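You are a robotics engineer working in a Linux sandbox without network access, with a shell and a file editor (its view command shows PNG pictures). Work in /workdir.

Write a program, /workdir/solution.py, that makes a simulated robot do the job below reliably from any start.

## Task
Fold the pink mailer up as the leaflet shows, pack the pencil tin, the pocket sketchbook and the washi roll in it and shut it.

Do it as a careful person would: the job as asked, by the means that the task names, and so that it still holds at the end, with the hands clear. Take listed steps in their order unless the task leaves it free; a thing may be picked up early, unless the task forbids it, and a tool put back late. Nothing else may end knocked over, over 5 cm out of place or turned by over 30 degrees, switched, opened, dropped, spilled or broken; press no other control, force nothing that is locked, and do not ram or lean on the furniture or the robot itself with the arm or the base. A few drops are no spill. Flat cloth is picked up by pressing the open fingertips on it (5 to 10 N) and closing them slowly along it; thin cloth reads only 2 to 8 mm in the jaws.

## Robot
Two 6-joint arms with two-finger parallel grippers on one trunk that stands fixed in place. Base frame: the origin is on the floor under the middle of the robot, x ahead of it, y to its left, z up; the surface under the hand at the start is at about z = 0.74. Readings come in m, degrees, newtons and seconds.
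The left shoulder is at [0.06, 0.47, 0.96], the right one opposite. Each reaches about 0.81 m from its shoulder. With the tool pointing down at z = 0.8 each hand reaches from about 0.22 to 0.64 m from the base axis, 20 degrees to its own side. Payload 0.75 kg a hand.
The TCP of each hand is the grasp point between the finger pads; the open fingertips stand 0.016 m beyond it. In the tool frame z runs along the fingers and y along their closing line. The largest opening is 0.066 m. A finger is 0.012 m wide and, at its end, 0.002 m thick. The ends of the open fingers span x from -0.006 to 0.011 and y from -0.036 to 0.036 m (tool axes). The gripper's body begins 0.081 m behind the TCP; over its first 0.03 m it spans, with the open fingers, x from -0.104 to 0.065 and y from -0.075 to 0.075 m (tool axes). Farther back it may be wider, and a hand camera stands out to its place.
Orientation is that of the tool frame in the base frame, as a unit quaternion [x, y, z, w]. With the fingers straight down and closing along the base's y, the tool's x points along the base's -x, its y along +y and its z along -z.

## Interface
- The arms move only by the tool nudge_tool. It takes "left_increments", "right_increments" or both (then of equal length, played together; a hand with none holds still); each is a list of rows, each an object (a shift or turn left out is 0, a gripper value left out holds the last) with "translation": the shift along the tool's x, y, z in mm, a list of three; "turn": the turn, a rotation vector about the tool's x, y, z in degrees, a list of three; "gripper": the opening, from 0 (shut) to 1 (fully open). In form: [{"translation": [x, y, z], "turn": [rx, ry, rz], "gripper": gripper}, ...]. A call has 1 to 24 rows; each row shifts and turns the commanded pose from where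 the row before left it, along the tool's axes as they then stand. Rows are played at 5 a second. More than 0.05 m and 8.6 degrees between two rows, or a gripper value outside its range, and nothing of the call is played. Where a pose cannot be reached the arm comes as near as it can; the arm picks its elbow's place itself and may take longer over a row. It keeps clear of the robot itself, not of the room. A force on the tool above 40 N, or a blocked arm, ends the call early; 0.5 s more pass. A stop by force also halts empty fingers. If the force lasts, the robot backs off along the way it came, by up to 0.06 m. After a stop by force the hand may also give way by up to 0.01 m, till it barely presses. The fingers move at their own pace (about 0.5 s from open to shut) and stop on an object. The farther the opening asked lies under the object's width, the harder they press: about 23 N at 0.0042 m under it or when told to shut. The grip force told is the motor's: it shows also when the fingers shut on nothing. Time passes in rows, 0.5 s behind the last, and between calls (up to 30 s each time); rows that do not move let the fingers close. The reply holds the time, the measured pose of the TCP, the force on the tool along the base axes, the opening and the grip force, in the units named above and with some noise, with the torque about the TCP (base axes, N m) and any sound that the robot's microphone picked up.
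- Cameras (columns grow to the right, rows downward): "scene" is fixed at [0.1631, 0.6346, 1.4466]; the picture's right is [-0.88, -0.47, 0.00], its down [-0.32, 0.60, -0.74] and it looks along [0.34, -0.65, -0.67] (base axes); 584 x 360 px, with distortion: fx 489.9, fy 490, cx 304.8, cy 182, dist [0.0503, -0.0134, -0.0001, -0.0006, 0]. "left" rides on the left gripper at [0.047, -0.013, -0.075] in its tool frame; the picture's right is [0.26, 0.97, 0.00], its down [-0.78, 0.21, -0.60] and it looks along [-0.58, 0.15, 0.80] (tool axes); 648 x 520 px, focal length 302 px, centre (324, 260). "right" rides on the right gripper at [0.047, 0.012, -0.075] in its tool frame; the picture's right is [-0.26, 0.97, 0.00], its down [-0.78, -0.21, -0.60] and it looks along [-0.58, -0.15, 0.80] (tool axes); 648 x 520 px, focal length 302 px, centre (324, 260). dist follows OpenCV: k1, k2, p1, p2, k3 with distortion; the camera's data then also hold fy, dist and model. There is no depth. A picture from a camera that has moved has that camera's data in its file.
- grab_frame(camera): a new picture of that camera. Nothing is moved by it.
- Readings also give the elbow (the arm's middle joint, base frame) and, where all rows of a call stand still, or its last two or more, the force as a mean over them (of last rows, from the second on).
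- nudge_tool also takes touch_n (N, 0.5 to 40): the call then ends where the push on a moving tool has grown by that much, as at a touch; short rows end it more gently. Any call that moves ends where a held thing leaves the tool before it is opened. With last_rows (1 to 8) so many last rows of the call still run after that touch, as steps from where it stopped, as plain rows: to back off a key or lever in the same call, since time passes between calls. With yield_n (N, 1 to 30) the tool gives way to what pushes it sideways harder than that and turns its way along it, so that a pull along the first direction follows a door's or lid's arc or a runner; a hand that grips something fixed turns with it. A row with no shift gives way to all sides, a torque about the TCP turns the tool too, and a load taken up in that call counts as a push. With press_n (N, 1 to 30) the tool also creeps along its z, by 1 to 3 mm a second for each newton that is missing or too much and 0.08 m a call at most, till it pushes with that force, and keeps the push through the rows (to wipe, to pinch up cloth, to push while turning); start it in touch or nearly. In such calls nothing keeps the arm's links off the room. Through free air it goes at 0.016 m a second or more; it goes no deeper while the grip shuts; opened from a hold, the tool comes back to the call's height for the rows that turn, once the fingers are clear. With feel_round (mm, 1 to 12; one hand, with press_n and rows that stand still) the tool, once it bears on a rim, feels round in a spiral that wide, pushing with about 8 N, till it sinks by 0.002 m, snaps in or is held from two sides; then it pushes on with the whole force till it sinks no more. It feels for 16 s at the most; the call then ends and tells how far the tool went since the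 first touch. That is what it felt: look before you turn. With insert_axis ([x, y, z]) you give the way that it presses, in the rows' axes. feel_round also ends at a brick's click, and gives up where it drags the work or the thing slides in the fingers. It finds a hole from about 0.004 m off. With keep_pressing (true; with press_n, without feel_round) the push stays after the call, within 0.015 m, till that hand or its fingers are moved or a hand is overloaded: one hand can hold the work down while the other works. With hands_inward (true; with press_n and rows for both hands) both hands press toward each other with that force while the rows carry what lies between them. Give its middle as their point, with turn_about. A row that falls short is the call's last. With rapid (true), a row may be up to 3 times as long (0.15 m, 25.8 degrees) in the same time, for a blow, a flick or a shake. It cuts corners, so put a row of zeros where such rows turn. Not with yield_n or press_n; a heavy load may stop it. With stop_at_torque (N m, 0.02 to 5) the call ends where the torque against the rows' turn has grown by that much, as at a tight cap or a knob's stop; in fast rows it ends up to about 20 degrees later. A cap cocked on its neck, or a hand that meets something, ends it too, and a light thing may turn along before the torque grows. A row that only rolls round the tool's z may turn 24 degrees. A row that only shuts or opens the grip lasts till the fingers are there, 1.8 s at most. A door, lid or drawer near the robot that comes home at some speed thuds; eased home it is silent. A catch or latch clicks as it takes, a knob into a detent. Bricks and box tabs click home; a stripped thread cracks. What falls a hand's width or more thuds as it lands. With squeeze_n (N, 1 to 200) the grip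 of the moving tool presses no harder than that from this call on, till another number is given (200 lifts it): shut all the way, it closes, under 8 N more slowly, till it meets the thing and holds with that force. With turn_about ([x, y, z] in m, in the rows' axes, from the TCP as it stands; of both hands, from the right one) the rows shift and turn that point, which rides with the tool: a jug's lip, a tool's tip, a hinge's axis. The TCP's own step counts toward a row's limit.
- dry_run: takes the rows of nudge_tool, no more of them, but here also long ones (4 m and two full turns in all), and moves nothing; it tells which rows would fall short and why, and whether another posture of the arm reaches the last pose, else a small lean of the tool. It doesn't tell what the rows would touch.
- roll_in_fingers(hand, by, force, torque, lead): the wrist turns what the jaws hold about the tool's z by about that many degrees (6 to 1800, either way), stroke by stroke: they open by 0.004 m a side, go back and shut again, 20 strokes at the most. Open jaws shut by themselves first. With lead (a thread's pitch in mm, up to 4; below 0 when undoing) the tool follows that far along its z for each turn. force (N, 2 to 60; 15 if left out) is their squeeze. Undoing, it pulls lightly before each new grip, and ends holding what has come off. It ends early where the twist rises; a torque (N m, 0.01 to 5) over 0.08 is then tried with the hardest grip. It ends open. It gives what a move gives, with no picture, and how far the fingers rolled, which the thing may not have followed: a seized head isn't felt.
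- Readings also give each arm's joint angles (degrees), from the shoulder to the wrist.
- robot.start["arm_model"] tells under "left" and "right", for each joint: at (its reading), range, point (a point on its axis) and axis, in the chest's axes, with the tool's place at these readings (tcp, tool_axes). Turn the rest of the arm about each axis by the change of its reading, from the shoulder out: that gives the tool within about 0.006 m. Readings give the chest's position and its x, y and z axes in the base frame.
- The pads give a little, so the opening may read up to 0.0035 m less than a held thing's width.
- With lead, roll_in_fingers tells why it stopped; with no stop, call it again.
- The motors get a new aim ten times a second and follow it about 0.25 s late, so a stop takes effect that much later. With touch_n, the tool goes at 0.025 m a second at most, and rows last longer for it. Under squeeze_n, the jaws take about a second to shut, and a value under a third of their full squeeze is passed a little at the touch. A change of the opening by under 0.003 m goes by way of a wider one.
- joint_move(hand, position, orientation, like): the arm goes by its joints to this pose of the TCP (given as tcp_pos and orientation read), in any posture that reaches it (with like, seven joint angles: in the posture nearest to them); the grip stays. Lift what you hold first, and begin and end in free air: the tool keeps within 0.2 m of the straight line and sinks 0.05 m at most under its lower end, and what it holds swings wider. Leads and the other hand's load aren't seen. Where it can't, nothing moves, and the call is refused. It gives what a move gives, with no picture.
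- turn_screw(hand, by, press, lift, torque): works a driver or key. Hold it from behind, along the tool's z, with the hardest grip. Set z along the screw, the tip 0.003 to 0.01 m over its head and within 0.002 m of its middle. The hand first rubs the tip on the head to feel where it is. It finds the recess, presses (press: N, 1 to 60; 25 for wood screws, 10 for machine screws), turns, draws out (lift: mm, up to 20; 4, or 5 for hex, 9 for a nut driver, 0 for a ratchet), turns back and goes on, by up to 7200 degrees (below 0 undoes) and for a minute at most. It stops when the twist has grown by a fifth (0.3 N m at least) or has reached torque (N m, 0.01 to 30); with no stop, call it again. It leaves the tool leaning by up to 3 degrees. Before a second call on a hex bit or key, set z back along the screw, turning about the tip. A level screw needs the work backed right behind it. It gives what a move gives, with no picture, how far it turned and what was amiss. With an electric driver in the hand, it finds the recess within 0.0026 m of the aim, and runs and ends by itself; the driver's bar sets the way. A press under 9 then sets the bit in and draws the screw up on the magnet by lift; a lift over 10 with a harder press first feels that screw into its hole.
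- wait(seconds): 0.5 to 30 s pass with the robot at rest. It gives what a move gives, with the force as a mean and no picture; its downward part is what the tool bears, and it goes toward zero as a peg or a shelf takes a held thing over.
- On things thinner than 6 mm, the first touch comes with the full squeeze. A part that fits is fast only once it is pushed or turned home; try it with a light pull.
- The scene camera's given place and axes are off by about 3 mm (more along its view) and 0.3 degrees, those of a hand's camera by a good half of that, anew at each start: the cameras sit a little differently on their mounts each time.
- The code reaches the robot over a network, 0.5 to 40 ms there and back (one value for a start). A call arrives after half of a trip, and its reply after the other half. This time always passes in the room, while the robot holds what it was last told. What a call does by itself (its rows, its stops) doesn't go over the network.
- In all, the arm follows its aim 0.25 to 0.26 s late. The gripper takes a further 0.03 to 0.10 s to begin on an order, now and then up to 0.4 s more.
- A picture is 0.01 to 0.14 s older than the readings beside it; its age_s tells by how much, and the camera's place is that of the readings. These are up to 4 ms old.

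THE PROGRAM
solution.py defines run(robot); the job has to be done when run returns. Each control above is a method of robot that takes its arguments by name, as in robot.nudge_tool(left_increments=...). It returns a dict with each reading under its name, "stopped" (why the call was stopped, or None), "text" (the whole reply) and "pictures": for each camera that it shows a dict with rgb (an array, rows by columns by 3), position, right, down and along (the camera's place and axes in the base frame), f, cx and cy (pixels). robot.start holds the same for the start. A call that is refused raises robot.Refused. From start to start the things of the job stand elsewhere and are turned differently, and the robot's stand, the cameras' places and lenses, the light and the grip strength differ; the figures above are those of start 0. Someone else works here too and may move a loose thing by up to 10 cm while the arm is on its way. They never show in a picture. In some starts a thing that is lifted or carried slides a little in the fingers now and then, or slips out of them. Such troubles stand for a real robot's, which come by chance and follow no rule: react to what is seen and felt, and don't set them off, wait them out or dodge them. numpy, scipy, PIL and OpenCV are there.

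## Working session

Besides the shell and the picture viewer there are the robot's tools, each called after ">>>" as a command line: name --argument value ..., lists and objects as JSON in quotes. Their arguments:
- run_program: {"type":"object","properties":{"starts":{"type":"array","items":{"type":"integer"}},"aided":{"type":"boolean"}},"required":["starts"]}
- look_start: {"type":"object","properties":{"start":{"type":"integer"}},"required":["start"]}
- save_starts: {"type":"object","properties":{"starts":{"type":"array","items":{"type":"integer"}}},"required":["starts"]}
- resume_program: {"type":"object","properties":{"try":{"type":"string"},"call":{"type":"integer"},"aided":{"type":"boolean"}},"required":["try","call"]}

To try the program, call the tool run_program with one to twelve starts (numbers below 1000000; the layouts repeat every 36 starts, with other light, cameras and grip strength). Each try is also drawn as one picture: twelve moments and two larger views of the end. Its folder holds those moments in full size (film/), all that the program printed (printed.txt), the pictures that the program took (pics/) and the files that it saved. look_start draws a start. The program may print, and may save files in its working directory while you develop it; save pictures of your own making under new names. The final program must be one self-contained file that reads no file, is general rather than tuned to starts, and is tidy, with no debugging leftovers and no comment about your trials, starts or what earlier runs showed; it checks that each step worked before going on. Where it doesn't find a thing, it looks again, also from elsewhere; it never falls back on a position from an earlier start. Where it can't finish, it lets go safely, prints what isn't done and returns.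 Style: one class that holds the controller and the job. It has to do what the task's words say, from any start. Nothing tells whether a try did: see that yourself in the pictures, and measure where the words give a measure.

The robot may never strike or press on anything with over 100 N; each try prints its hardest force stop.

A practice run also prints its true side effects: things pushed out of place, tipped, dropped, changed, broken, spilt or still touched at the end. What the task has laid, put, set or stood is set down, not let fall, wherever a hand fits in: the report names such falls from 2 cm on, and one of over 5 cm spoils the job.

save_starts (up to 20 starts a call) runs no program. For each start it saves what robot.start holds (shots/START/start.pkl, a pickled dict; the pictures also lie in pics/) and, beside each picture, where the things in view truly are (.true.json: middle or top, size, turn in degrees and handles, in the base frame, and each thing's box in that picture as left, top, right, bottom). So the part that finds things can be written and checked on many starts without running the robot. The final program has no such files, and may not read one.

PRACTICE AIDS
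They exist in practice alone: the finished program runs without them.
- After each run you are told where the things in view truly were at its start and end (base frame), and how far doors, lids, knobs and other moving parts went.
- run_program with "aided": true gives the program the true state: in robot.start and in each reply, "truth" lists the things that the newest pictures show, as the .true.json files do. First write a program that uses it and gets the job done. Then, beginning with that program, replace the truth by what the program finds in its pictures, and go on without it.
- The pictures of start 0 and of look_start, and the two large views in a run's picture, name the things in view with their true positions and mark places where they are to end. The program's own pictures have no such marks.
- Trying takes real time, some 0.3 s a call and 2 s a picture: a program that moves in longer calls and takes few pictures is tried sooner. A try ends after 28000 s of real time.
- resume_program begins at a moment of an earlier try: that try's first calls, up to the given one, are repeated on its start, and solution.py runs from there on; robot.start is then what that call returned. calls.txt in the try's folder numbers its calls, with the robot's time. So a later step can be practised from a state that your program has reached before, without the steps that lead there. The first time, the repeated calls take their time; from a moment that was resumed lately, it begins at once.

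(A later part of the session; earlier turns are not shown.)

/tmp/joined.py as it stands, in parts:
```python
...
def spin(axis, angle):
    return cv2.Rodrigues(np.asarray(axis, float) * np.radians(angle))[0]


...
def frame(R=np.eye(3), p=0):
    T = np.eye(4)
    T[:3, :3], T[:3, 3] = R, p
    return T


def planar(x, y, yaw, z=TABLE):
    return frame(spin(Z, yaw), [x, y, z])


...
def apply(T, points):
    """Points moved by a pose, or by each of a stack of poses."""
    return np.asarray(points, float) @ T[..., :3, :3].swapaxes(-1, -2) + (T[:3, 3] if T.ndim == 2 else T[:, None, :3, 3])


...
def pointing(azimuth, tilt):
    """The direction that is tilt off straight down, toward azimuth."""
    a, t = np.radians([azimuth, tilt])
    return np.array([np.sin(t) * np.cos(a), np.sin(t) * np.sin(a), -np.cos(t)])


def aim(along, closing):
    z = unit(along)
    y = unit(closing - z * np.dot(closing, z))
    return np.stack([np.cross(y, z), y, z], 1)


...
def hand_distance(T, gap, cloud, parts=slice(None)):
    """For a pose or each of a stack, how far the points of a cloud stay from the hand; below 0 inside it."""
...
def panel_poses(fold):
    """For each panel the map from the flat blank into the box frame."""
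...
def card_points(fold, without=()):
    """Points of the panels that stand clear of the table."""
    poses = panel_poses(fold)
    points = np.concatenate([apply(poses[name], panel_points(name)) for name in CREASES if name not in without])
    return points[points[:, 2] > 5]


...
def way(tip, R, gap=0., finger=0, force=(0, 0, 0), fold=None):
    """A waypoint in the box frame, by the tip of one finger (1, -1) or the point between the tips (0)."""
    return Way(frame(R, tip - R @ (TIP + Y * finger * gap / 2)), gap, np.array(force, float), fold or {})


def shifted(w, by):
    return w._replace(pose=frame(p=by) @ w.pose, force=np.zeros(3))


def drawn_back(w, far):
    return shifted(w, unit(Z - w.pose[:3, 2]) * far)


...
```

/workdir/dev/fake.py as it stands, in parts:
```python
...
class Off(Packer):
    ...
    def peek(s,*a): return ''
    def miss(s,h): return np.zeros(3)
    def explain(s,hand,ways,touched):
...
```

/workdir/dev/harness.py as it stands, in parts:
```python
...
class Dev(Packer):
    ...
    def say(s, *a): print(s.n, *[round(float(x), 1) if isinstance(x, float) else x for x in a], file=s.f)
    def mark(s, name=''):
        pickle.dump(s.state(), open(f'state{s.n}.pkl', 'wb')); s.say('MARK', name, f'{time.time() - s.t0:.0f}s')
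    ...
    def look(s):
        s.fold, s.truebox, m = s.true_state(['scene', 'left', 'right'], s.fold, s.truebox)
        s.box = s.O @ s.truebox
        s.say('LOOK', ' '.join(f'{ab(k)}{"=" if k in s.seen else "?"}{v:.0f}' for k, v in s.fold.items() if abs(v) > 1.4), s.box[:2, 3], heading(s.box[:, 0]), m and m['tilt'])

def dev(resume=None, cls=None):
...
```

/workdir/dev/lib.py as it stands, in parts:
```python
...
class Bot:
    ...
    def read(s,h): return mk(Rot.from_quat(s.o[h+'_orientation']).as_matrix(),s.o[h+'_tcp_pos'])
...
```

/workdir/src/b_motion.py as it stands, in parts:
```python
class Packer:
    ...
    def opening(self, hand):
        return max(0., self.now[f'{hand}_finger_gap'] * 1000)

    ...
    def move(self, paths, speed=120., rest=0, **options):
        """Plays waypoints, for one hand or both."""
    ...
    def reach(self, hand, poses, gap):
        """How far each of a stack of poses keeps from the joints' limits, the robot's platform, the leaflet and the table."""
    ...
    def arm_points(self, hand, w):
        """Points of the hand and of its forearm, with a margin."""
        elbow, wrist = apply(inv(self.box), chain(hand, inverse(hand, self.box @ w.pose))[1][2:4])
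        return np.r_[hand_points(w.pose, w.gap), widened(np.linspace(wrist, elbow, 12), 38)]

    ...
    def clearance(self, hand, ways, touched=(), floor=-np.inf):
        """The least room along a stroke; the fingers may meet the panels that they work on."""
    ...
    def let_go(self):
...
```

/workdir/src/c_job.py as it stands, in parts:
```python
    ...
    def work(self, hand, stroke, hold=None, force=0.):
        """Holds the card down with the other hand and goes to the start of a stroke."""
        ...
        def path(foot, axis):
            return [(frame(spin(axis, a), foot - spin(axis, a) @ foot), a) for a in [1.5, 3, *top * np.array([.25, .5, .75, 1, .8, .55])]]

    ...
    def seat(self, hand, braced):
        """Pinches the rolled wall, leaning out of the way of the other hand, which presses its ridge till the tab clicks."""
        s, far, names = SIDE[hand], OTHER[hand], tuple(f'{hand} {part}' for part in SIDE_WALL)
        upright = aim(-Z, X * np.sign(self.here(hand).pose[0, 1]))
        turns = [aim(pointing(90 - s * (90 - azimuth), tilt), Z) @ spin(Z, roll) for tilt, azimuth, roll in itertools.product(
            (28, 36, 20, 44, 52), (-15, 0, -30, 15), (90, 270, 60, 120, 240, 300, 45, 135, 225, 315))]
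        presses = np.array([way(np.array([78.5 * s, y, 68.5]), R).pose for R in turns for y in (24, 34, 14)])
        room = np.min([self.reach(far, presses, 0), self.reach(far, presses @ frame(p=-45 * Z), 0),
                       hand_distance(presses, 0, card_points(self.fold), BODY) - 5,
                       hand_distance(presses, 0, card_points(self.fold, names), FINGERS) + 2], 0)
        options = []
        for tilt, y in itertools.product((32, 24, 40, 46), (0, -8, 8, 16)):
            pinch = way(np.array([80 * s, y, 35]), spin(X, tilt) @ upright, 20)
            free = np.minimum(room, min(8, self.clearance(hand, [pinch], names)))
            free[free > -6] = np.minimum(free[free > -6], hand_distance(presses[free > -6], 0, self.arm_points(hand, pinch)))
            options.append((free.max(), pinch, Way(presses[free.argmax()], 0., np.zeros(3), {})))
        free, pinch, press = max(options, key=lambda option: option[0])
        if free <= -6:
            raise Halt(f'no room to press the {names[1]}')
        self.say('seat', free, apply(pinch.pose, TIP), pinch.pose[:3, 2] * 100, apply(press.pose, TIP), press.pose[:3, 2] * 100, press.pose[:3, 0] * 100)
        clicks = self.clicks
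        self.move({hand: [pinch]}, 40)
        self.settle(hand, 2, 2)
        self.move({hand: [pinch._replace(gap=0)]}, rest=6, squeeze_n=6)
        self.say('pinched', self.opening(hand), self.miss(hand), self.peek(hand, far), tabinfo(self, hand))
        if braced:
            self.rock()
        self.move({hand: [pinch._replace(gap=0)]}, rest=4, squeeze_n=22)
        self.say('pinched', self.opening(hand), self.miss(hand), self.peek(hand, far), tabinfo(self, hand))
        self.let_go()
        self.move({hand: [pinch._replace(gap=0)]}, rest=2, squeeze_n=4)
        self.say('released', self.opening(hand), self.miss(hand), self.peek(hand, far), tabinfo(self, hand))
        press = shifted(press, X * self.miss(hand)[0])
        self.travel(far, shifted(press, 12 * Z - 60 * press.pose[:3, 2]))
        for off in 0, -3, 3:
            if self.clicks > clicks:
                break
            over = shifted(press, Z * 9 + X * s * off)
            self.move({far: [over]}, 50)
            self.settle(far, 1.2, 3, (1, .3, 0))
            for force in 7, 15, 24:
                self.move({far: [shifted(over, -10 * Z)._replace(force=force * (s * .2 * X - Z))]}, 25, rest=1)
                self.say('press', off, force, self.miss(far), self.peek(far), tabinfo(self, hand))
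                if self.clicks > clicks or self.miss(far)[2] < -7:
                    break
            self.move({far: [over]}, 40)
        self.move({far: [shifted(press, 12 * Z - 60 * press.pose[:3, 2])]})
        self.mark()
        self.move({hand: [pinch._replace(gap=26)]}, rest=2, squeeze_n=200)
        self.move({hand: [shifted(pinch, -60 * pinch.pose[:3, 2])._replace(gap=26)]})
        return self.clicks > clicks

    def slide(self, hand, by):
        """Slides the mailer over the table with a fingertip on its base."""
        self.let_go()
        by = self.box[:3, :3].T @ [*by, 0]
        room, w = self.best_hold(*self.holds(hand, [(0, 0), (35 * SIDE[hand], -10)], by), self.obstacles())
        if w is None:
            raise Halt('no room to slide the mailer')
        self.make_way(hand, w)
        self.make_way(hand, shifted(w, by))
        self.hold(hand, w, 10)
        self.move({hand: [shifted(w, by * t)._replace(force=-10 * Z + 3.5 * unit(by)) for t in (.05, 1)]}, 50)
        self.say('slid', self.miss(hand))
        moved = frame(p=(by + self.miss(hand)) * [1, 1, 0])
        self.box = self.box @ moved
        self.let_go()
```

>>> resume_program --try "073_start29" --call 418 --aided true

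```text
start 29: the program ran to its end; ended at 817 s after 80 calls; force stops 0; side effects: parcel right side is still touched; parcel right inner is still touched; parcel front is still touched; picture: runs/074_start29/film.png
truly, at the start (base frame, m): pink mailer middle [0.366, -0.065, 0.741], turned -102.0 degrees; pencil tin middle [0.52, 0.273, 0.754], turned -90.0 degrees; pink mailer inside top [0.37, -0.066, 0.743], turned -102.0 degrees; pocket sketchbook middle [0.367, 0.285, 0.754], turned -11.0 degrees; washi roll middle [0.445, 0.279, 0.754], turned -95.0 degrees; pink mailer front wall middle [0.286, -0.048, 0.741], turned to 0.0 degrees (shut 90.0, open 0.0); pink mailer back wall middle [0.448, -0.083, 0.741], turned to -0.0 degrees (shut 90.0, open 0.0); pink mailer right outer wall middle [0.342, -0.178, 0.741], turned to -0.0 degrees (shut 90.0, open 0.0); pink mailer right front ear middle [0.265, -0.148, 0.741], turned to -0.0 degrees (shut 90.0, open 0.0); order board middle [0.445, 0.279, 0.745], turned -95.0 degrees; pink mailer left front ear middle [0.308, 0.052, 0.741], turned to -0.0 degrees (shut 90.0, open 0.0); pink mailer left outer wall middle [0.39, 0.047, 0.741], turned to -0.0 degrees (shut 90.0, open 0.0); pink mailer right back ear middle [0.425, -0.182, 0.741], turned to 0.0 degrees (shut 90.0, open 0.0); pink mailer right wall top middle [0.335, -0.212, 0.741], turned to -0.0 degrees (shut 90.0, open 0.0); pink mailer left back ear middle [0.468, 0.018, 0.741], turned to 0.0 degrees (shut 90.0, open 0.0); pink mailer left wall top middle [0.398, 0.081, 0.741], turned to -0.0 degrees (shut 90.0, open 0.0)
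truly, at the end (base frame, m): pink mailer middle [0.338, -0.029, 0.774], turned -90.0 degrees; pencil tin middle [0.52, 0.273, 0.754], turned -90.0 degrees; pink mailer inside top [0.343, -0.029, 0.774], turned -90.0 degrees; pocket sketchbook middle [0.367, 0.285, 0.754], turned -11.0 degrees; washi roll middle [0.445, 0.279, 0.754], turned -95.0 degrees; pink mailer right wall top middle [0.359, -0.098, 0.851], turned to 61.1 degrees (shut 90.0, open 0.0); pink mailer right inner wall middle [0.351, -0.085, 0.824], turned to 90.4 degrees (shut 90.0, open 0.0); pink mailer right outer wall middle [0.348, -0.106, 0.82], turned to 87.8 degrees (shut 90.0, open 0.0); pink mailer right front ear middle [0.319, -0.1, 0.829], turned to 89.2 degrees (shut 90.0, open 0.0); pink mailer right back ear middle [0.379, -0.104, 0.81], turned to 89.0 degrees (shut 90.0, open 0.0); pink mailer lid middle [0.462, -0.019, 0.83], turned to -43.9 degrees (shut 90.0, open 0.0); pink mailer front wall middle [0.298, -0.02, 0.82], turned to 86.1 degrees (shut 90.0, open 0.0); pink mailer right lid wing middle [0.459, -0.11, 0.855], turned to 17.7 degrees (shut 90.0, open 0.0); pink mailer back wall middle [0.401, -0.027, 0.786], turned to 82.9 degrees (shut 90.0, open 0.0); pink mailer tuck flap middle [0.535, -0.014, 0.856], turned to 0.2 degrees (shut 90.0, open 0.0); pink mailer left wall top middle [0.36, 0.061, 0.817], turned to 83.9 degrees (shut 90.0, open 0.0)
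truly, parts that move: pink mailer front wall turns from 90 (shut) to 0 (open) degrees: 0 at the start, 0 to 88.2 on the way, 86.1 at the end; pink mailer back wall turns from 90 (shut) to 0 (open) degrees: -0 at the start, -0 to 85.4 on the way, 82.9 at the end; pink mailer right outer wall turns from 90 (shut) to 0 (open) degrees: -0 at the start, -0 to 90.3 on the way, 87.8 at the end; pink mailer right front ear turns from 90 (shut) to 0 (open) degrees: -0 at the start, -0 to 97.6 on the way, 89.2 at the end; pink mailer left front ear turns from 90 (shut) to 0 (open) degrees: -0 at the start, -0 to 89.5 on the way, 89.4 at the end; pink mailer left outer wall turns from 90 (shut) to 0 (open) degrees: -0 at the start, -0 to 90 on the way, 89.5 at the end; pink mailer right back ear turns from 90 (shut) to 0 (open) degrees: 0 at the start, 0 to 93.7 on the way, 89 at the end; pink mailer right wall top turns from 90 (shut) to 0 (open) degrees: -0 at the start, -1.4 to 79.4 on the way, 61.1 at the end
```

```bash
cd /workdir; ./o | grep -v -e travel -e force
```

```text
424 slid [-3.9 -3.8 -0.6]
429 LOOK FW=86 BW=82 L=-44 LFE=89 LBE=90 LOW=90 LWT=84 LIW=95 RFE=88 RBE=82 RLW=18 RIW=12 [386.8 -8.2] -89.1 0
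429 MARK 33s
429 plan right 5.0 hold [-81. 0. 67.] [ 40.7 0. -91.4]
429 tool [-37.5 -0. -92.7]
438 pressed [-0.1 -1.1 -2.3] [-3.1 -2.6 -2.7] RFE=90 ROW=90 RWT=8 RIW=26 | 0 0 -0.0 t1
442 LOOK FW=86 BW=83 L=-44 LFE=89 LBE=89 LOW=90 LWT=84 LIW=95 RFE?88 RBE?82 RLW=18 ROW=43 RIW=16 [386.8 -8.2] -89.1 0
442 MARK 97s
442 room right right outer wall 10.0
449 rolled 15.1 [-0.8 2.9 5.8] RWT=79 RIW=90 | 0 0 0.0 t0
449 MARK 127s
449 seat 5.3 [80. -8. 35.] [ 0. 53. -84.8] [78.5 14. 68.5] [ 67.1 -18. -71.9] [-30.8 81.5 -49.1]
455 pinched 15.2 [-0.8 1.7 0.1] RWT=79 RIW=90 | 1 -7 0.0 t0 [89.1, 79.0, 90.5] tab 64.9 2.94 86.1 82.9
458 pinched 8.6 [-0.6 1.7 0.1] RWT=70 RIW=110 | -2 -7 0.0 t0 [90.0, 69.8, 110.2] tab 76.9 2.61 86.1 82.9
463 released 8.6 [-0.7 1.7 0.1] RWT=70 RIW=110 | -2 -7 0.0 t0 [90.0, 69.8, 110.2] tab 76.9 2.61 86.1 82.9
468 press 0 7 [ 6.5 -4.9 -0.2] RWT=69 RIW=111 | -2 -7 0.0 t0 [90.3, 69.4, 110.6] tab 76.9 2.62 86.1 82.9
470 press 0 15 [ 6.6 -4.8 -0.4] RWT=69 RIW=111 | -2 -7 0.0 t0 [90.3, 69.4, 110.6] tab 76.9 2.62 86.1 82.9
471 NOTE left hand out of reach, approached as far as the arm can: row 1 (row 1: the arm would meet the other arm; short by 0.021 m and 2.0 degrees)
472 press 0 24 [ 6.6 -4.8 -0.5] RWT=69 RIW=111 | -2 -7 0.0 t0 [90.3, 69.4, 110.6] tab 76.9 2.62 86.1 82.9
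479 press -3 7 [-1.9 -2.2 1.4] RWT=70 RIW=110 | -4 -9 0.0 t0 [90.0, 69.7, 110.3] tab 76.9 2.62 86.1 82.9
481 press -3 15 [-4.5 -2.1 -5.1] RWT=71 | -4 -9 0.0 t1 [89.9, 70.9, 109.2] tab 77.0 2.50 86.1 82.9
483 press -3 24 [ -6.7 -11.8 -21.4] RWT=70 RIW=110 | -4 -9 0.0 t0 [89.9, 70.4, 109.7] tab 77.0 2.56 86.1 82.9
487 press 3 7 [-0.9 -1.5 2.7] RWT=70 RIW=110 | -3 -7 0.0 t0 [90.0, 69.8, 110.2] tab 76.9 2.61 86.1 82.9
489 press 3 15 [ 2.4 -5.8 -0.2] RIW=111 | -4 -7 0.2 t0 [90.3, 69.3, 110.7] tab 76.9 2.64 86.1 82.9
490 NOTE left hand out of reach, approached as far as the arm can: row 1 (row 1: the arm would meet the other arm; short by 0.006 m and 1.0 degrees)
491 press 3 24 [ 2.4 -5.8 -0.3] RIW=111 | -4 -7 0.2 t0 [90.3, 69.3, 110.7] tab 76.9 2.64 86.1 82.9
493 MARK 224s
495 False
498 LOOK FW=86 BW=83 L=-44 LFE?89 LBE?89 LOW?90 LWT=84 LIW?95 RFE=89 RBE=89 RLW=18 ROW=88 RWT=61 RIW=90 [339.5 -23.7] -90.3 22
498 MARK end 234s
```

```bash
cd /workdir; cat > dev/t28.py <<'E'
from fake import *
hand=sys.argv[1]; s_=SIDE[hand]; far=OTHER[hand]
o=Off(planar(float(sys.argv[2]),float(sys.argv[3]),-90),FW=85,BW=83,L=-45,LFE=89,LBE=89,RFE=89,RBE=89,LOW=90,LWT=75,LIW=105,ROW=90,RWT=70,RIW=110,RLW=15)
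names=tuple(f'{hand} {p}' for p in SIDE_WALL)
P=list(itertools.product((16,24,32,40),(15,0,-15,-30,-45,-60,-75,-90),(1,-1),(0,25,-25),(12,24,36)))
def pose(t,az,flip,yaw,y):
    z=pointing(90-s_*(90-az),t); R=aim(z,np.cross(z,spin(Z,yaw)@X*flip))
    return way(np.array([76*s_,y,68.5]),R).pose
presses=np.array([pose(*p) for p in P])
room=np.min([o.reach(far,presses,0),o.reach(far,presses@frame(p=-45*Z),0),hand_distance(presses,0,card_points(o.fold),BODY)-5,hand_distance(presses,0,card_points(o.fold,names),FINGERS)+2],0)
out=[]
for flip,tilt,y,z in itertools.product((1,-1),(16,24,32,40,48),(0,-8,-16,-24),(35,46)):
    pinch=way(np.array([80*s_,y,z]),spin(X,tilt)@aim(-Z,X*flip),10)
    c=o.clearance(hand,[pinch],names)
    if c<0: continue
    pts=o.arm_points(hand,pinch); ok=np.flatnonzero(room>0)
    d=hand_distance(presses[ok],0,pts); d2=hand_distance(frame(p=-45*Z)@presses[ok],0,pts)
    f=np.min([d,d2+10,room[ok]+5],0); i=f.argmax()
    out.append((round(min(f[i],c+5),1),'pinch',flip,tilt,y,z,round(c),'press',P[ok[i]],round(d[i]),round(d2[i]),round(room[ok[i]])))
for fl in (1,-1):
  for z in (35,46):
    for r in sorted([r for r in out if r[2]==fl and r[5]==z],reverse=True)[:3]: print(*r)
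E
cd dev; python t28.py right 387 -8; echo; python t28.py left 390 -50; echo; python t28.py left 370 -160
```

```text
5.5 pinch 1 32 -8 35 2 press (40, -15, -1, -25, 24) 6 3 5
3.6 pinch 1 32 0 35 6 press (40, -15, -1, 25, 12) 5 -6 4
2.2 pinch 1 24 -16 35 4 press (40, -15, -1, 25, 12) 5 -8 4
8.3 pinch 1 40 0 46 7 press (40, -15, -1, -25, 24) 8 3 5
8.3 pinch 1 40 -8 46 3 press (40, -15, -1, -25, 24) 10 9 5
7.9 pinch 1 32 -16 46 6 press (32, -15, -1, -25, 24) 8 0 4
3.3 pinch -1 40 0 35 3 press (32, -15, -1, 0, 24) 3 -2 3
2.5 pinch -1 24 -24 35 2 press (40, -15, 1, 25, 12) 2 -7 4
1.7 pinch -1 32 -8 35 6 press (40, 0, 1, 25, 36) 2 -1 3
8.4 pinch -1 40 -16 46 3 press (40, 0, -1, 0, 36) 11 7 5
7.6 pinch -1 48 0 46 4 press (32, 0, 1, -25, 36) 9 8 3
6.7 pinch -1 32 -24 46 4 press (40, 0, 1, 0, 36) 7 8 4

6.6 pinch 1 32 0 35 6 press (24, -30, 1, 25, 36) 7 3 2
6.5 pinch 1 32 -8 35 2 press (32, -15, 1, 25, 36) 11 8 7
6.1 pinch 1 24 -16 35 4 press (32, -15, 1, 25, 36) 6 1 7
11.9 pinch 1 40 0 46 7 press (32, -15, 1, 25, 36) 16 7 7
10.9 pinch 1 32 -16 46 6 press (32, -15, 1, 25, 36) 15 8 7
10.8 pinch 1 32 -8 46 10 press (24, -15, -1, 25, 36) 11 3 6
4.9 pinch -1 40 0 35 3 press (32, -15, -1, 0, 36) 5 9 0
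3.7 pinch -1 32 -16 35 1 press (32, -15, -1, 0, 36) 4 7 0
2.5 pinch -1 24 -24 35 2 press (40, -15, -1, -25, 12) 2 -7 4
8.7 pinch -1 48 0 46 4 press (24, -15, -1, 25, 36) 10 14 6
8.4 pinch -1 40 -8 46 8 press (24, -15, -1, 25, 36) 8 11 6
8.4 pinch -1 40 -16 46 3 press (24, -15, -1, 25, 36) 10 17 6

6.6 pinch 1 32 0 35 5 press (24, -30, 1, 25, 36) 7 3 4
6.3 pinch 1 24 -16 35 4 press (24, -45, 1, 25, 24) 6 0 4
5.2 pinch 1 32 -8 35 0 press (32, -15, 1, 25, 36) 11 8 7
10.8 pinch 1 32 -8 46 7 press (24, -15, -1, 25, 36) 11 3 6
10.8 pinch 1 24 -24 46 6 press (24, -15, -1, 25, 36) 11 5 6
6.9 pinch 1 24 -16 46 4 press (32, -30, 1, 25, 24) 7 4 2
4.9 pinch -1 40 0 35 3 press (32, -15, -1, 0, 36) 5 9 0
3.7 pinch -1 32 -16 35 1 press (32, -15, -1, 0, 36) 4 7 0
2.5 pinch -1 24 -24 35 2 press (40, -15, -1, -25, 12) 2 -7 4
8.7 pinch -1 48 0 46 4 press (16, -45, -1, 25, 36) 11 9 6
8.4 pinch -1 40 -8 46 7 press (24, -15, -1, 25, 36) 8 11 6
8.4 pinch -1 40 -16 46 3 press (24, -15, -1, 25, 36) 10 17 6
```

```bash
cd /workdir; python - <<'E'
p='src/c_job.py'; t=open(p).read()
old=t[t.index("        turns = [aim(pointing(90 - s * (90 - azimuth), tilt), Z)"):t.index("        room = np.min([self.reach(far, presses, 0)")]
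new='''        alongs = [pointing(90 - s * (90 - azimuth), tilt) for tilt in (24, 32, 16, 40) for azimuth in (-15, -30, 0, -45)]
        turns = [aim(along, np.cross(along, spin(Z, yaw) @ X)) for along in alongs for yaw in (0, 180, 25, -25, 155, 205)]
        presses = np.array([way(np.array([76 * s, y, 68.5]), R).pose for R in turns for y in (24, 36, 12)])
'''
t=t.replace(old,new)
t=t.replace("""            free[free > -6] = np.minimum(free[free > -6], hand_distance(presses[free > -6], 0, self.arm_points(hand, pinch)))
""","""            for sunk, allowed in (0, 0), (45, 6):
                apart_by = hand_distance(frame(p=-sunk * Z) @ presses[free > -6], 0, self.arm_points(hand, pinch))
                free[free > -6] = np.minimum(free[free > -6], apart_by + allowed)
""")
t=t.replace("min(8, self.clearance(hand, [pinch], names)))","min(8, self.clearance(hand, [pinch], names) + 4))")
t=t.replace("rest=2, squeeze_n=4)","rest=2, squeeze_n=3)")
t=t.replace("for force in 7, 15, 24:","for force in 6, 11, 16, 21, 26:")
open(p,'w').write(t)
E
cat > solution.py <<'E'
import sys; sys.path.insert(0,'/workdir/dev')
from harness import *
def job(s):
    s.say(s.seat('right',False)); s.look()
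run=dev(('074_start29',449))(job)
E
```

```text
(no output)
```

>>> resume_program --try "074_start29" --call 449 --aided true

```text
start 29: the program ran to its end; ended at 814 s after 27 calls; force stops 0; side effects: none; picture: runs/075_start29/film.png
truly, at the start (base frame, m): pink mailer middle [0.366, -0.065, 0.741], turned -102.0 degrees; pencil tin middle [0.52, 0.273, 0.754], turned -90.0 degrees; pink mailer inside top [0.37, -0.066, 0.743], turned -102.0 degrees; pocket sketchbook middle [0.367, 0.285, 0.754], turned -11.0 degrees; washi roll middle [0.445, 0.279, 0.754], turned -95.0 degrees; pink mailer front wall middle [0.286, -0.048, 0.741], turned to 0.0 degrees (shut 90.0, open 0.0); pink mailer back wall middle [0.448, -0.083, 0.741], turned to -0.0 degrees (shut 90.0, open 0.0); pink mailer right outer wall middle [0.342, -0.178, 0.741], turned to -0.0 degrees (shut 90.0, open 0.0); pink mailer right front ear middle [0.265, -0.148, 0.741], turned to -0.0 degrees (shut 90.0, open 0.0); order board middle [0.445, 0.279, 0.745], turned -95.0 degrees; pink mailer left front ear middle [0.308, 0.052, 0.741], turned to -0.0 degrees (shut 90.0, open 0.0); pink mailer left outer wall middle [0.39, 0.047, 0.741], turned to -0.0 degrees (shut 90.0, open 0.0); pink mailer right back ear middle [0.425, -0.182, 0.741], turned to 0.0 degrees (shut 90.0, open 0.0); pink mailer right wall top middle [0.335, -0.212, 0.741], turned to -0.0 degrees (shut 90.0, open 0.0); pink mailer left back ear middle [0.468, 0.018, 0.741], turned to 0.0 degrees (shut 90.0, open 0.0); pink mailer left wall top middle [0.398, 0.081, 0.741], turned to -0.0 degrees (shut 90.0, open 0.0)
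truly, at the end (base frame, m): pink mailer middle [0.383, -0.012, 0.741], turned -87.0 degrees; pencil tin middle [0.52, 0.273, 0.754], turned -90.0 degrees; pink mailer inside top [0.387, -0.012, 0.743], turned -87.0 degrees; pocket sketchbook middle [0.367, 0.285, 0.754], turned -11.0 degrees; washi roll middle [0.445, 0.279, 0.754], turned -95.0 degrees; pink mailer right wall top middle [0.387, -0.092, 0.805], turned to 80.1 degrees (shut 90.0, open 0.0); pink mailer right front ear middle [0.354, -0.094, 0.774], turned to 89.4 degrees (shut 90.0, open 0.0); pink mailer right inner wall middle [0.387, -0.088, 0.775], turned to 99.1 degrees (shut 90.0, open 0.0); pink mailer right outer wall middle [0.387, -0.095, 0.773], turned to 89.6 degrees (shut 90.0, open 0.0); pink mailer lid middle [0.481, -0.007, 0.836], turned to -43.6 degrees (shut 90.0, open 0.0); pink mailer right lid wing middle [0.481, -0.101, 0.841], turned to 17.7 degrees (shut 90.0, open 0.0); pink mailer right back ear middle [0.42, -0.09, 0.774], turned to 89.4 degrees (shut 90.0, open 0.0); pink mailer front wall middle [0.327, -0.015, 0.772], turned to 82.3 degrees (shut 90.0, open 0.0); pink mailer back wall middle [0.438, -0.009, 0.773], turned to 82.9 degrees (shut 90.0, open 0.0); pink mailer tuck flap middle [0.54, -0.003, 0.885], turned to 0.2 degrees (shut 90.0, open 0.0); pink mailer left wall top middle [0.378, 0.068, 0.805], turned to 83.7 degrees (shut 90.0, open 0.0)
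truly, parts that move: pink mailer front wall turns from 90 (shut) to 0 (open) degrees: 0 at the start, 0 to 86.2 on the way, 82.3 at the end; pink mailer back wall turns from 90 (shut) to 0 (open) degrees: -0 at the start, -0 to 82.9 on the way, 82.9 at the end; pink mailer right outer wall turns from 90 (shut) to 0 (open) degrees: -0 at the start, -0 to 90.3 on the way, 89.6 at the end; pink mailer right front ear turns from 90 (shut) to 0 (open) degrees: -0 at the start, -0 to 89.9 on the way, 89.4 at the end; pink mailer left front ear turns from 90 (shut) to 0 (open) degrees: -0 at the start, -0 to 89.4 on the way, 89.4 at the end; pink mailer left outer wall turns from 90 (shut) to 0 (open) degrees: -0 at the start, -0 to 89.5 on the way, 89.5 at the end; pink mailer right back ear turns from 90 (shut) to 0 (open) degrees: 0 at the start, 0 to 89.9 on the way, 89.4 at the end; pink mailer right wall top turns from 90 (shut) to 0 (open) degrees: -0 at the start, -0 to 81 on the way, 80.1 at the end
```

```bash
cd /workdir; ./o | grep -v -e travel -e force
```

```text
449 seat 4.2 [80. 8. 35.] [ 0. 71.9 -69.5] [76. 24. 68.5] [ 51.2 -13.7 -84.8] [85.9 8.2 50.5]
455 pinched 15.7 [-1. 3.2 0.8] FW=84 RWT=78 RIW=91 | 0 4 2.5 t1 [89.1, 78.4, 91.4] tab 65.3 2.95 84.2 82.9
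458 pinched 9.0 [-1.4 2.6 -0.1] FW=82 RWT=69 RIW=111 | -3 0 3.8 t0 [90.2, 69.4, 110.6] tab 76.9 2.64 82.5 82.9
463 released 9.5 [-1.8 2.7 0. ] FW=82 RWT=70 RIW=110 | -3 0 3.8 t0 [90.0, 69.6, 110.4] tab 76.9 2.64 82.5 82.9
468 NOTE heard: click
469 press 0 6 [ 0.1 -1.3 -0.9] FW=82 RWT=81 RIW=99 | -3 0 3.6 t0 [89.6, 81.0, 99.4] tab 77.0 1.39 82.3 82.9
471 MARK 90s
473 True
476 LOOK FW=82 BW=83 L=-44 LFE?89 LBE?89 LOW?90 LWT=84 LIW?95 RFE=89 RBE=89 RLW=18 ROW=90 RWT=80 RIW=99 [383.6 -6.6] -86.6 0
476 MARK end 97s
```

```bash
cd /workdir; python - <<'E'
p='src/c_job.py'; t=open(p).read()
t=t.replace("if self.clicks > clicks or self.miss(far)[2] < -7:","if self.clicks > clicks and force > 15 or self.miss(far)[2] < -7:")
new='''    def from_side(self, hand, T, slant, finger):
        """The tool's axes for fingers that come from the side and close across a panel that lies at T."""
        return T[:3, :3] @ aim(spin(Z, slant * SIDE[hand]) @ X * -SIDE[hand], Z * finger)

    def bend_flap(self, hand, top=140):
        """Pinches the tuck flap from the side and turns it round its crease."""
        s = SIDE[hand]

        def stroke(slant, finger):
            def at(a, gap=0, out=0):
                T = panel_poses({**self.fold, 'tuck flap': a})['tuck flap']
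                R = spin(X, a) @ self.from_side(hand, panel_poses(self.fold)['lid'], slant, finger)
                return way(apply(T, [s * (50 + out), 243, CARD / 2]), R, gap, fold={'tuck flap': a})

            start, rest = self.fold['tuck flap'], top * KEEPS - 8
            return [at(start, 44, 70), at(start, 44, 28), at(start, 44), *map(at, np.linspace(start, top, 10)),
                    *map(at, np.linspace(top, rest, 5)), at(rest, 24), at(rest, 24, 70)]

        strokes = itertools.starmap(stroke, itertools.product((0, 12, -12), (1, -1)))
        ways, hold = self.plan(hand, strokes, [(-10 * s, 0), (-25 * s, -10)], ['tuck flap', 'lid', f'{hand} lid wing'])
        self.work(hand, ways, hold, 20)
        self.move({hand: ways[2:3]}, 60)
        self.move({hand: ways[3:4]}, rest=5, squeeze_n=14)
        self.say('flap pinched', self.opening(hand), self.miss(hand), self.peek(hand))
        self.move({hand: ways[4:13]}, 60, rest=2)
        self.say('flap bent', self.opening(hand), self.miss(hand), self.peek(hand))
        self.move({hand: ways[13:-2]}, 60)
        self.move({hand: ways[-2:-1]}, rest=2, squeeze_n=200)
        self.move({hand: ways[-1:]})
        self.fold.update(ways[-1].fold)

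    def fold_wing(self, hand):
        """One finger takes the wing round while the other backs the lid; then the two press it flat."""
        s, name, T = SIDE[hand], f'{hand} lid wing', panel_poses(self.fold)['lid']

        def stroke(slant, finger):
            R = self.from_side(hand, T, slant, finger)

            def at(x, z, a, gap=42):
                return way(apply(T, [s * (72 + x), 172 + (x - 10) * np.tan(np.radians(slant)) * (x > 10), z]), R, gap, finger, fold={name: a})

            start = self.fold[name]
            arc = [at(36 * np.cos(np.radians(a)), 36 * np.sin(np.radians(a)), a) for a in np.linspace(start - 22, 90, 7)]
            inward = [at(-24, 36, 122), at(-48, 36, 140)]
            return [at(105, -16, start), at(66, -16, start), *arc, *inward, at(-48, 20, 160, 22), at(-48, 4, 178, 0),
                    *inward[::-1], at(10, 36, 92), at(70, 36, 92)]

        strokes = itertools.starmap(stroke, itertools.product((12, 0, 24), (1, -1)))
        ways, hold = self.plan(hand, strokes, not self.holding == OTHER[hand] and [(-10 * s, 0), (-25 * s, -10)], [name, 'lid'])
        self.work(hand, ways, hold, 20)
        for w in ways[2:-5]:
            self.move({hand: [w]}, 70)
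            self.say(w.fold[name], self.miss(hand), self.peek(hand))
        self.move({hand: ways[-5:-4]}, 70, rest=4)
        self.say('wing pressed', self.opening(hand), self.miss(hand), self.peek(hand))
        self.move({hand: ways[-4:]}, 60)
        self.fold.update(ways[-1].fold)

    def shut(self, hand):
        """One finger draws the lid forward and down while the other tucks its flap in behind the front wall."""
        s, names = SIDE[hand], ['lid', 'tuck flap', 'left lid wing', 'right lid wing']
        lid, flap = self.fold['lid'], self.fold['tuck flap']
        stages = [*[(a, flap, 0, 18) for a in np.linspace(lid, 10, 5)], (24, flap, 0, 16), (36, flap, 0, 15), (48, 85, 6, 20),
                  (52, 105, 12, 26), (54, 124, 16, 30), (61, 124, 20, 29), (68, 120, 24, 26)]

        def stroke(x, lean, finger):
            def at(lid, flap, tilt, depth, loose=False):
                fold = {'lid': lid, 'tuck flap': flap, 'back wall': np.interp(lid, (-40, 10), (self.fold['back wall'], 90))}
                poses = panel_poses({**self.fold, **fold})
                down, back = spin(X, tilt) @ -Z, spin(X, tilt) @ Y
                along_lid, along_flap = -poses['lid'][:3, 1], poses['tuck flap'][:3, 1]
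                corner = apply(poses['lid'], [x * s, 214.4 + 1.5 * np.tan(np.radians(flap / 2)), 0])
                behind, before = [depth * (v @ back) / max(v @ down, .01) for v in (along_lid, along_flap)]
                behind = max(behind, 0)
                R = aim(spin(back, lean * s) @ down, back * finger)
                return way(corner + down * depth + back * behind, R, OPEN if loose else min(OPEN, behind - before), finger, fold=fold)

            ways = list(itertools.starmap(at, stages)) + [at(70, 108, 20, 22, True), at(80, 98, 12, 11, True), at(91, 90, 4, 1.5, True)]
            near = shifted(ways[0], 8 * Y)
            return [shifted(near, -85 * near.pose[:3, 2]), shifted(near, -30 * near.pose[:3, 2]), near, *ways]

        strokes = itertools.starmap(stroke, itertools.product((25, 40), (16, 24, 32, 8), (1, -1)))
        ways, hold = self.plan(hand, strokes, [(-82 * s, y, 66) for y in (0, -20)], names)
        self.work(hand, ways, hold, 18)
        self.mark()
        for w in ways[2:]:
            self.move({hand: [w]}, 60)
            self.say([round(v) for v in w.fold.values()], round(w.gap), self.miss(hand), self.peek(hand))
        for force in 5, 10:
            self.move({hand: [ways[-1]._replace(force=-force * Z)]}, 30, rest=2)
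            self.say(force, self.miss(hand), self.peek(hand))
        self.move({hand: [shifted(ways[-1], 8 * Z), drawn_back(ways[-1], 70)]}, 50)
        self.fold.update(ways[-1].fold)

    def slide('''
t=t.replace("    def slide(",new)
open(p,'w').write(t)
E
cat > dev/t29.py <<'E'
from fake import *
Off.mark=lambda s,*a:None
Off.quiet+=('flap pinched','flap bent','wing pressed')
class O(Off):
    def say(s,*a):
        if isinstance(a[0],str): super().say(*a)
    def plan(s,hand,strokes,spots,touched=()):
        strokes=list(strokes)
        s.explain(hand,max(strokes,key=lambda k:s.clearance(hand,k,touched)),touched)
        return super().plan(hand,strokes,spots,touched)
o=O(planar(float(sys.argv[1]),float(sys.argv[2]),-90),FW=85,BW=83,L=-45,LFE=89,LBE=89,RFE=89,RBE=89,LOW=90,LWT=85,LIW=95,ROW=90,RWT=85,RIW=95,RLW=18)
for f in (lambda:o.bend_flap('right'),lambda:o.fold_wing('right'),lambda:o.fold_wing('left'),lambda:o.shut('right')):
    try: f()
    except Halt as e: print('HALT',e)
E
cd dev; python t29.py 384 -7; python t29.py 340 -7
```

```text
    11:reach1 9:reach1 7:reach1 7:reach1 11:reach1 15:reach1 19:reach1 18:BRLW 16:BRLW 14:BRLW 11:BRLW 9:BRLW 7:BRLW 7:BRLW 9:BRLW 12:BRLW 15:BRLW 17:BRLW 17:BRLW 26:reach1 [-98. -16. -13.] [-98.   7. -20.] [-0.2  0.8  0.6]
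plan right 5.0 hold [-10.    0.    3.7] [ 27.6   0.  -96.1] (0.3s)
    7:reach1 6:reach1 8:reach1 10:reach1 12:reach1 13:reach1 14:reach1 14:reach1 14:reach1 13:reach1 11:reach1 10:FTF 7:FTF 11:reach1 13:reach1 15:reach1 17:reach1 [-98. -16. -13.] [-98. -16. -13.] [ 0.2 -0.8 -0.6]
room right right lid wing 6.3 (0.3s)
travel right 2 0 17 (0.0s)
    7:reach1 6:reach1 4:reach1 8:reach1 10:reach1 12:reach1 13:reach1 14:reach1 13:reach1 12:reach1 10:reach1 9:reach1 7:FTF 10:reach1 12:reach1 14:reach1 16:reach1 [ 98. -16. -13.] [ 98. -16. -13.] [-0.2 -0.8 -0.6]
plan left 4.0 hold [10.   0.   4.5] [-26.6   7.1 -96.1] (0.3s)
    6:reach2 9:reach2 9:reach2 13:reach2 17:BTF 25:BTF 33:reach1 35:BBW 35:BBW 35:BBW 33:reach4 26:reach4 22:reach4 17:reach4 14:reach4 15:reach4 19:reach4 25:reach4 [-28.   0. -96.] [-28.  20. -94.] [ 1.   0.  -0.3]
plan right 5.0 hold [-82.   0.  69.] [ 53.    0.  -84.8] (0.6s)
travel right -4 -5 25 (0.0s)
    18:reach1 16:reach1 15:reach1 15:reach1 18:reach1 22:BRLW 20:BRLW 18:BRLW 16:BRLW 14:BRLW 11:BRLW 9:BRLW 7:BRLW 7:BRLW 9:BRLW 12:BRLW 15:BRLW 17:BRLW 17:BRLW 31:reach1 [-98. -16. -13.] [-98.   7. -20.] [-0.2  0.8  0.6]
plan right 5.0 hold [-10.    0.    3.7] [ 27.6   0.  -96.1] (0.4s)
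    11:reach1 6:reach1 13:reach1 16:reach1 17:reach1 19:reach1 19:reach1 20:reach1 20:reach1 18:reach1 14:FTF 10:FTF 7:FTF 14:FTF 18:reach1 20:reach1 21:reach4 [-98. -16. -13.] [-98. -16. -13.] [ 0.2 -0.8 -0.6]
room right right lid wing 6.3 (0.4s)
travel right 1 0 17 (0.0s)
    11:reach1 6:reach1 4:reach1 13:reach1 16:reach1 17:reach1 19:reach1 19:reach1 19:reach1 18:reach1 14:FTF 10:FTF 7:FTF 14:FTF 18:reach1 19:reach1 22:reach1 [ 98. -16. -13.] [ 98. -16. -13.] [-0.2 -0.8 -0.6]
plan left 4.0 hold [10.   0.   4.5] [-26.6   7.1 -96.1] (0.4s)
    24:reach2 26:reach2 13:BTF 13:BTF 17:BTF 25:BTF 35:BBW 35:BBW 35:BBW 35:BBW 29:reach4 23:reach4 20:reach4 16:reach4 14:reach4 14:reach4 17:reach4 21:reach4 [-28.   0. -96.] [-28.  20. -94.] [ 1.   0.  -0.3]
plan right 5.0 hold [-82.   0.  69.] [ 53.    0.  -84.8] (0.6s)
travel right -4 -4 25 (0.0s)
```

```bash
cd /workdir; sed -i 's/shifted(near, -85 \* near.pose\[:3, 2\])/shifted(near, -110 * near.pose[:3, 2])/' src/c_job.py; cat > solution.py <<'E'
import sys; sys.path.insert(0,'/workdir/dev')
from harness import *
def job(s):
    s.bend_flap('right'); s.look(); s.mark()
    s.fold_wing('right'); s.look(); s.mark()
    s.fold_wing('left'); s.let_go(); s.look(); s.mark()
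run=dev(('075_start29',476))(job)
E
```

```text
(no output)
```

>>> resume_program --try "075_start29" --call 476 --aided true

```text
start 29: the program ran to its end; ended at 912 s after 90 calls; force stops 0; side effects: none; picture: runs/076_start29/film.png
truly, at the start (base frame, m): pink mailer middle [0.366, -0.065, 0.741], turned -102.0 degrees; pencil tin middle [0.52, 0.273, 0.754], turned -90.0 degrees; pink mailer inside top [0.37, -0.066, 0.743], turned -102.0 degrees; pocket sketchbook middle [0.367, 0.285, 0.754], turned -11.0 degrees; washi roll middle [0.445, 0.279, 0.754], turned -95.0 degrees; pink mailer front wall middle [0.286, -0.048, 0.741], turned to 0.0 degrees (shut 90.0, open 0.0); pink mailer back wall middle [0.448, -0.083, 0.741], turned to -0.0 degrees (shut 90.0, open 0.0); pink mailer right outer wall middle [0.342, -0.178, 0.741], turned to -0.0 degrees (shut 90.0, open 0.0); pink mailer right front ear middle [0.265, -0.148, 0.741], turned to -0.0 degrees (shut 90.0, open 0.0); order board middle [0.445, 0.279, 0.745], turned -95.0 degrees; pink mailer left front ear middle [0.308, 0.052, 0.741], turned to -0.0 degrees (shut 90.0, open 0.0); pink mailer left outer wall middle [0.39, 0.047, 0.741], turned to -0.0 degrees (shut 90.0, open 0.0); pink mailer right back ear middle [0.425, -0.182, 0.741], turned to 0.0 degrees (shut 90.0, open 0.0); pink mailer right wall top middle [0.335, -0.212, 0.741], turned to -0.0 degrees (shut 90.0, open 0.0); pink mailer left back ear middle [0.468, 0.018, 0.741], turned to 0.0 degrees (shut 90.0, open 0.0); pink mailer left wall top middle [0.398, 0.081, 0.741], turned to -0.0 degrees (shut 90.0, open 0.0)
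truly, at the end (base frame, m): pink mailer middle [0.38, -0.011, 0.741], turned -87.0 degrees; pencil tin middle [0.52, 0.273, 0.754], turned -90.0 degrees; pink mailer inside top [0.384, -0.011, 0.743], turned -87.0 degrees; pocket sketchbook middle [0.367, 0.285, 0.754], turned -11.0 degrees; washi roll middle [0.445, 0.279, 0.754], turned -95.0 degrees; pink mailer right wall top middle [0.385, -0.092, 0.805], turned to 79.4 degrees (shut 90.0, open 0.0); pink mailer left lid wing middle [0.441, 0.087, 0.853], turned to 8.1 degrees (shut 90.0, open 0.0); pink mailer right inner wall middle [0.385, -0.088, 0.775], turned to 99.9 degrees (shut 90.0, open 0.0); pink mailer right outer wall middle [0.385, -0.095, 0.773], turned to 89.6 degrees (shut 90.0, open 0.0); pink mailer front wall middle [0.325, -0.015, 0.772], turned to 82.5 degrees (shut 90.0, open 0.0); pink mailer lid middle [0.449, -0.007, 0.852], turned to -11.5 degrees (shut 90.0, open 0.0); pink mailer back wall middle [0.434, -0.008, 0.773], turned to 86.0 degrees (shut 90.0, open 0.0); pink mailer right lid wing middle [0.454, -0.102, 0.853], turned to 2.5 degrees (shut 90.0, open 0.0); pink mailer left wall top middle [0.375, 0.069, 0.805], turned to 83.3 degrees (shut 90.0, open 0.0); pink mailer tuck flap middle [0.444, -0.008, 0.922], turned to 56.2 degrees (shut 90.0, open 0.0); pink mailer left inner wall middle [0.376, 0.065, 0.775], turned to 96.0 degrees (shut 90.0, open 0.0)
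truly, parts that move: pink mailer front wall turns from 90 (shut) to 0 (open) degrees: 0 at the start, 0 to 86.1 on the way, 82.5 at the end; pink mailer back wall turns from 90 (shut) to 0 (open) degrees: -0 at the start, -0 to 86 on the way, 86 at the end; pink mailer right outer wall turns from 90 (shut) to 0 (open) degrees: -0 at the start, -0 to 90.3 on the way, 89.6 at the end; pink mailer right front ear turns from 90 (shut) to 0 (open) degrees: -0 at the start, -0 to 89.9 on the way, 89.4 at the end; pink mailer left front ear turns from 90 (shut) to 0 (open) degrees: -0 at the start, -0 to 89.4 on the way, 89.4 at the end; pink mailer left outer wall turns from 90 (shut) to 0 (open) degrees: -0 at the start, -0 to 89.5 on the way, 89.5 at the end; pink mailer right back ear turns from 90 (shut) to 0 (open) degrees: 0 at the start, 0 to 89.9 on the way, 89.4 at the end; pink mailer right wall top turns from 90 (shut) to 0 (open) degrees: -0 at the start, -0 to 81 on the way, 79.4 at the end
```

```bash
cd /workdir; ./o | grep -v -e force
```

```text
476 plan right 5.0 hold [-10. 0. 5.2] [ 39.3 10.5 -91.4]
476 travel right 25 8 10
477 travel left 29 14 5
480 travel right 20 14 23
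487 flap pinched 2.2 [-2.6 1.2 0.5] | 0 -0 0.0 t0
490 flap bent 2.4 [-1.5 -2.1 4.1] TF=136 RLW=-30 | 0 -0 0.0 t0
496 LOOK FW=82 BW=83 L?-44 TF?72 LFE=89 LBE=89 LOW=90 LWT=84 LIW=96 RFE=89 RBE=89 RLW=-7 ROW=90 RWT?80 RIW=99 [383.6 -6.6] -86.6 0
496 MARK 35s
496 room right right lid wing 1.7
496 travel right 12 11 19
502 -29.0 [-1.1 0.1 0.3] | 0 0 0.1 t0
504 -9.2 [ 1.2 0.8 -1.7] RLW=-2 | 0 0 0.1 t0
506 10.7 [ 2.8 0.9 -3.6] RLW=3 | 0 0 0.1 t0
508 30.5 [ 3.8 1.9 -3.1] RLW=13 | 0 0 0.1 t0
510 50.3 [ 5.4 2.7 -2.7] RLW=21 | 0 0 0.1 t0
512 70.2 [ 7.9 4.3 -3.2] L=-22 RLW=21 | 0 0 0.1 t0
514 90.0 [7.4 5.6 0. ] L=-16 RLW=21 | 0 0 0.1 t0
516 122 [ 8. 6. -0.7] L=-10 RLW=21 | 0 0 0.1 t0
518 140 [14.4 12.9 -1. ] L=-10 RLW=22 | 0 0 0.1 t0
520 160 [6.9 7. 0.4] L=-10 RLW=14 | 0 0 0.1 t0
522 wing pressed 0.2 [5. 5.1 1.6] L=-19 RLW=5 | 0 0 0.1 t0
526 LOOK FW=82 BW=82 L=-24 TF?72 LFE?89 LBE=89 LOW=90 LWT=84 LIW=96 RFE?89 RBE=89 RLW=3 ROW?90 RWT=80 RIW=99 [382.3 -7.4] -87.5 0
526 MARK 64s
528 plan left 5.0 hold [10. 0. 4.] [-26.6 7.1 -96.1]
528 travel left 6 3 17
529 travel right 9 5 28
534 travel left 31 14 15
540 -22.0 [ 1.2 -1. -0.1] | -1 0 0.0 t0
542 -3.3 [-0.1 0.1 -2.3] L=-22 LLW=4 | -1 0 0.0 t0
544 15.3 [-1.3 1. -3.9] L=-16 LLW=7 | -1 0 0.0 t0
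546 34.0 [-5.5 3.6 -5.8] L=-14 LLW=13 | -1 0 0.0 t0
548 52.7 [-5.3 4.5 -3.2] L=-3 LLW=14 | -1 0 0.0 t0
550 71.3 [-5.4 5. -2.6] L=3 TF=70 LLW=16 | -1 0 0.0 t0
552 90.0 [-5.1 5.2 0.1] L=3 TF=67 LLW=21 | -1 0 0.0 t0
554 122 [-9.3 9.9 -1. ] BW=84 L=4 TF=62 LLW=22 | -1 0 0.0 t0
556 140 [-12.7 14. -1.2] BW=85 L=5 TF=52 LLW=22 | -1 0 0.0 t0
558 160 [-5.6 6.6 -0.1] BW=86 L=5 TF=53 LLW=14 | -1 0 0.0 t0
560 wing pressed 0.0 [-3.9 3.3 0.3] BW=86 L=-4 TF=56 LLW=9 | -1 0 0.0 t0
566 LOOK FW=82 BW=86 L=-12 TF=56 LFE?89 LBE?89 LLW=8 LOW?90 LWT=83 LIW=96 RFE?89 RBE=89 RLW=2 ROW=90 RWT=79 RIW=100 [381.2 -6.1] -86.3 0
566 MARK 106s
566 MARK end 106s
```

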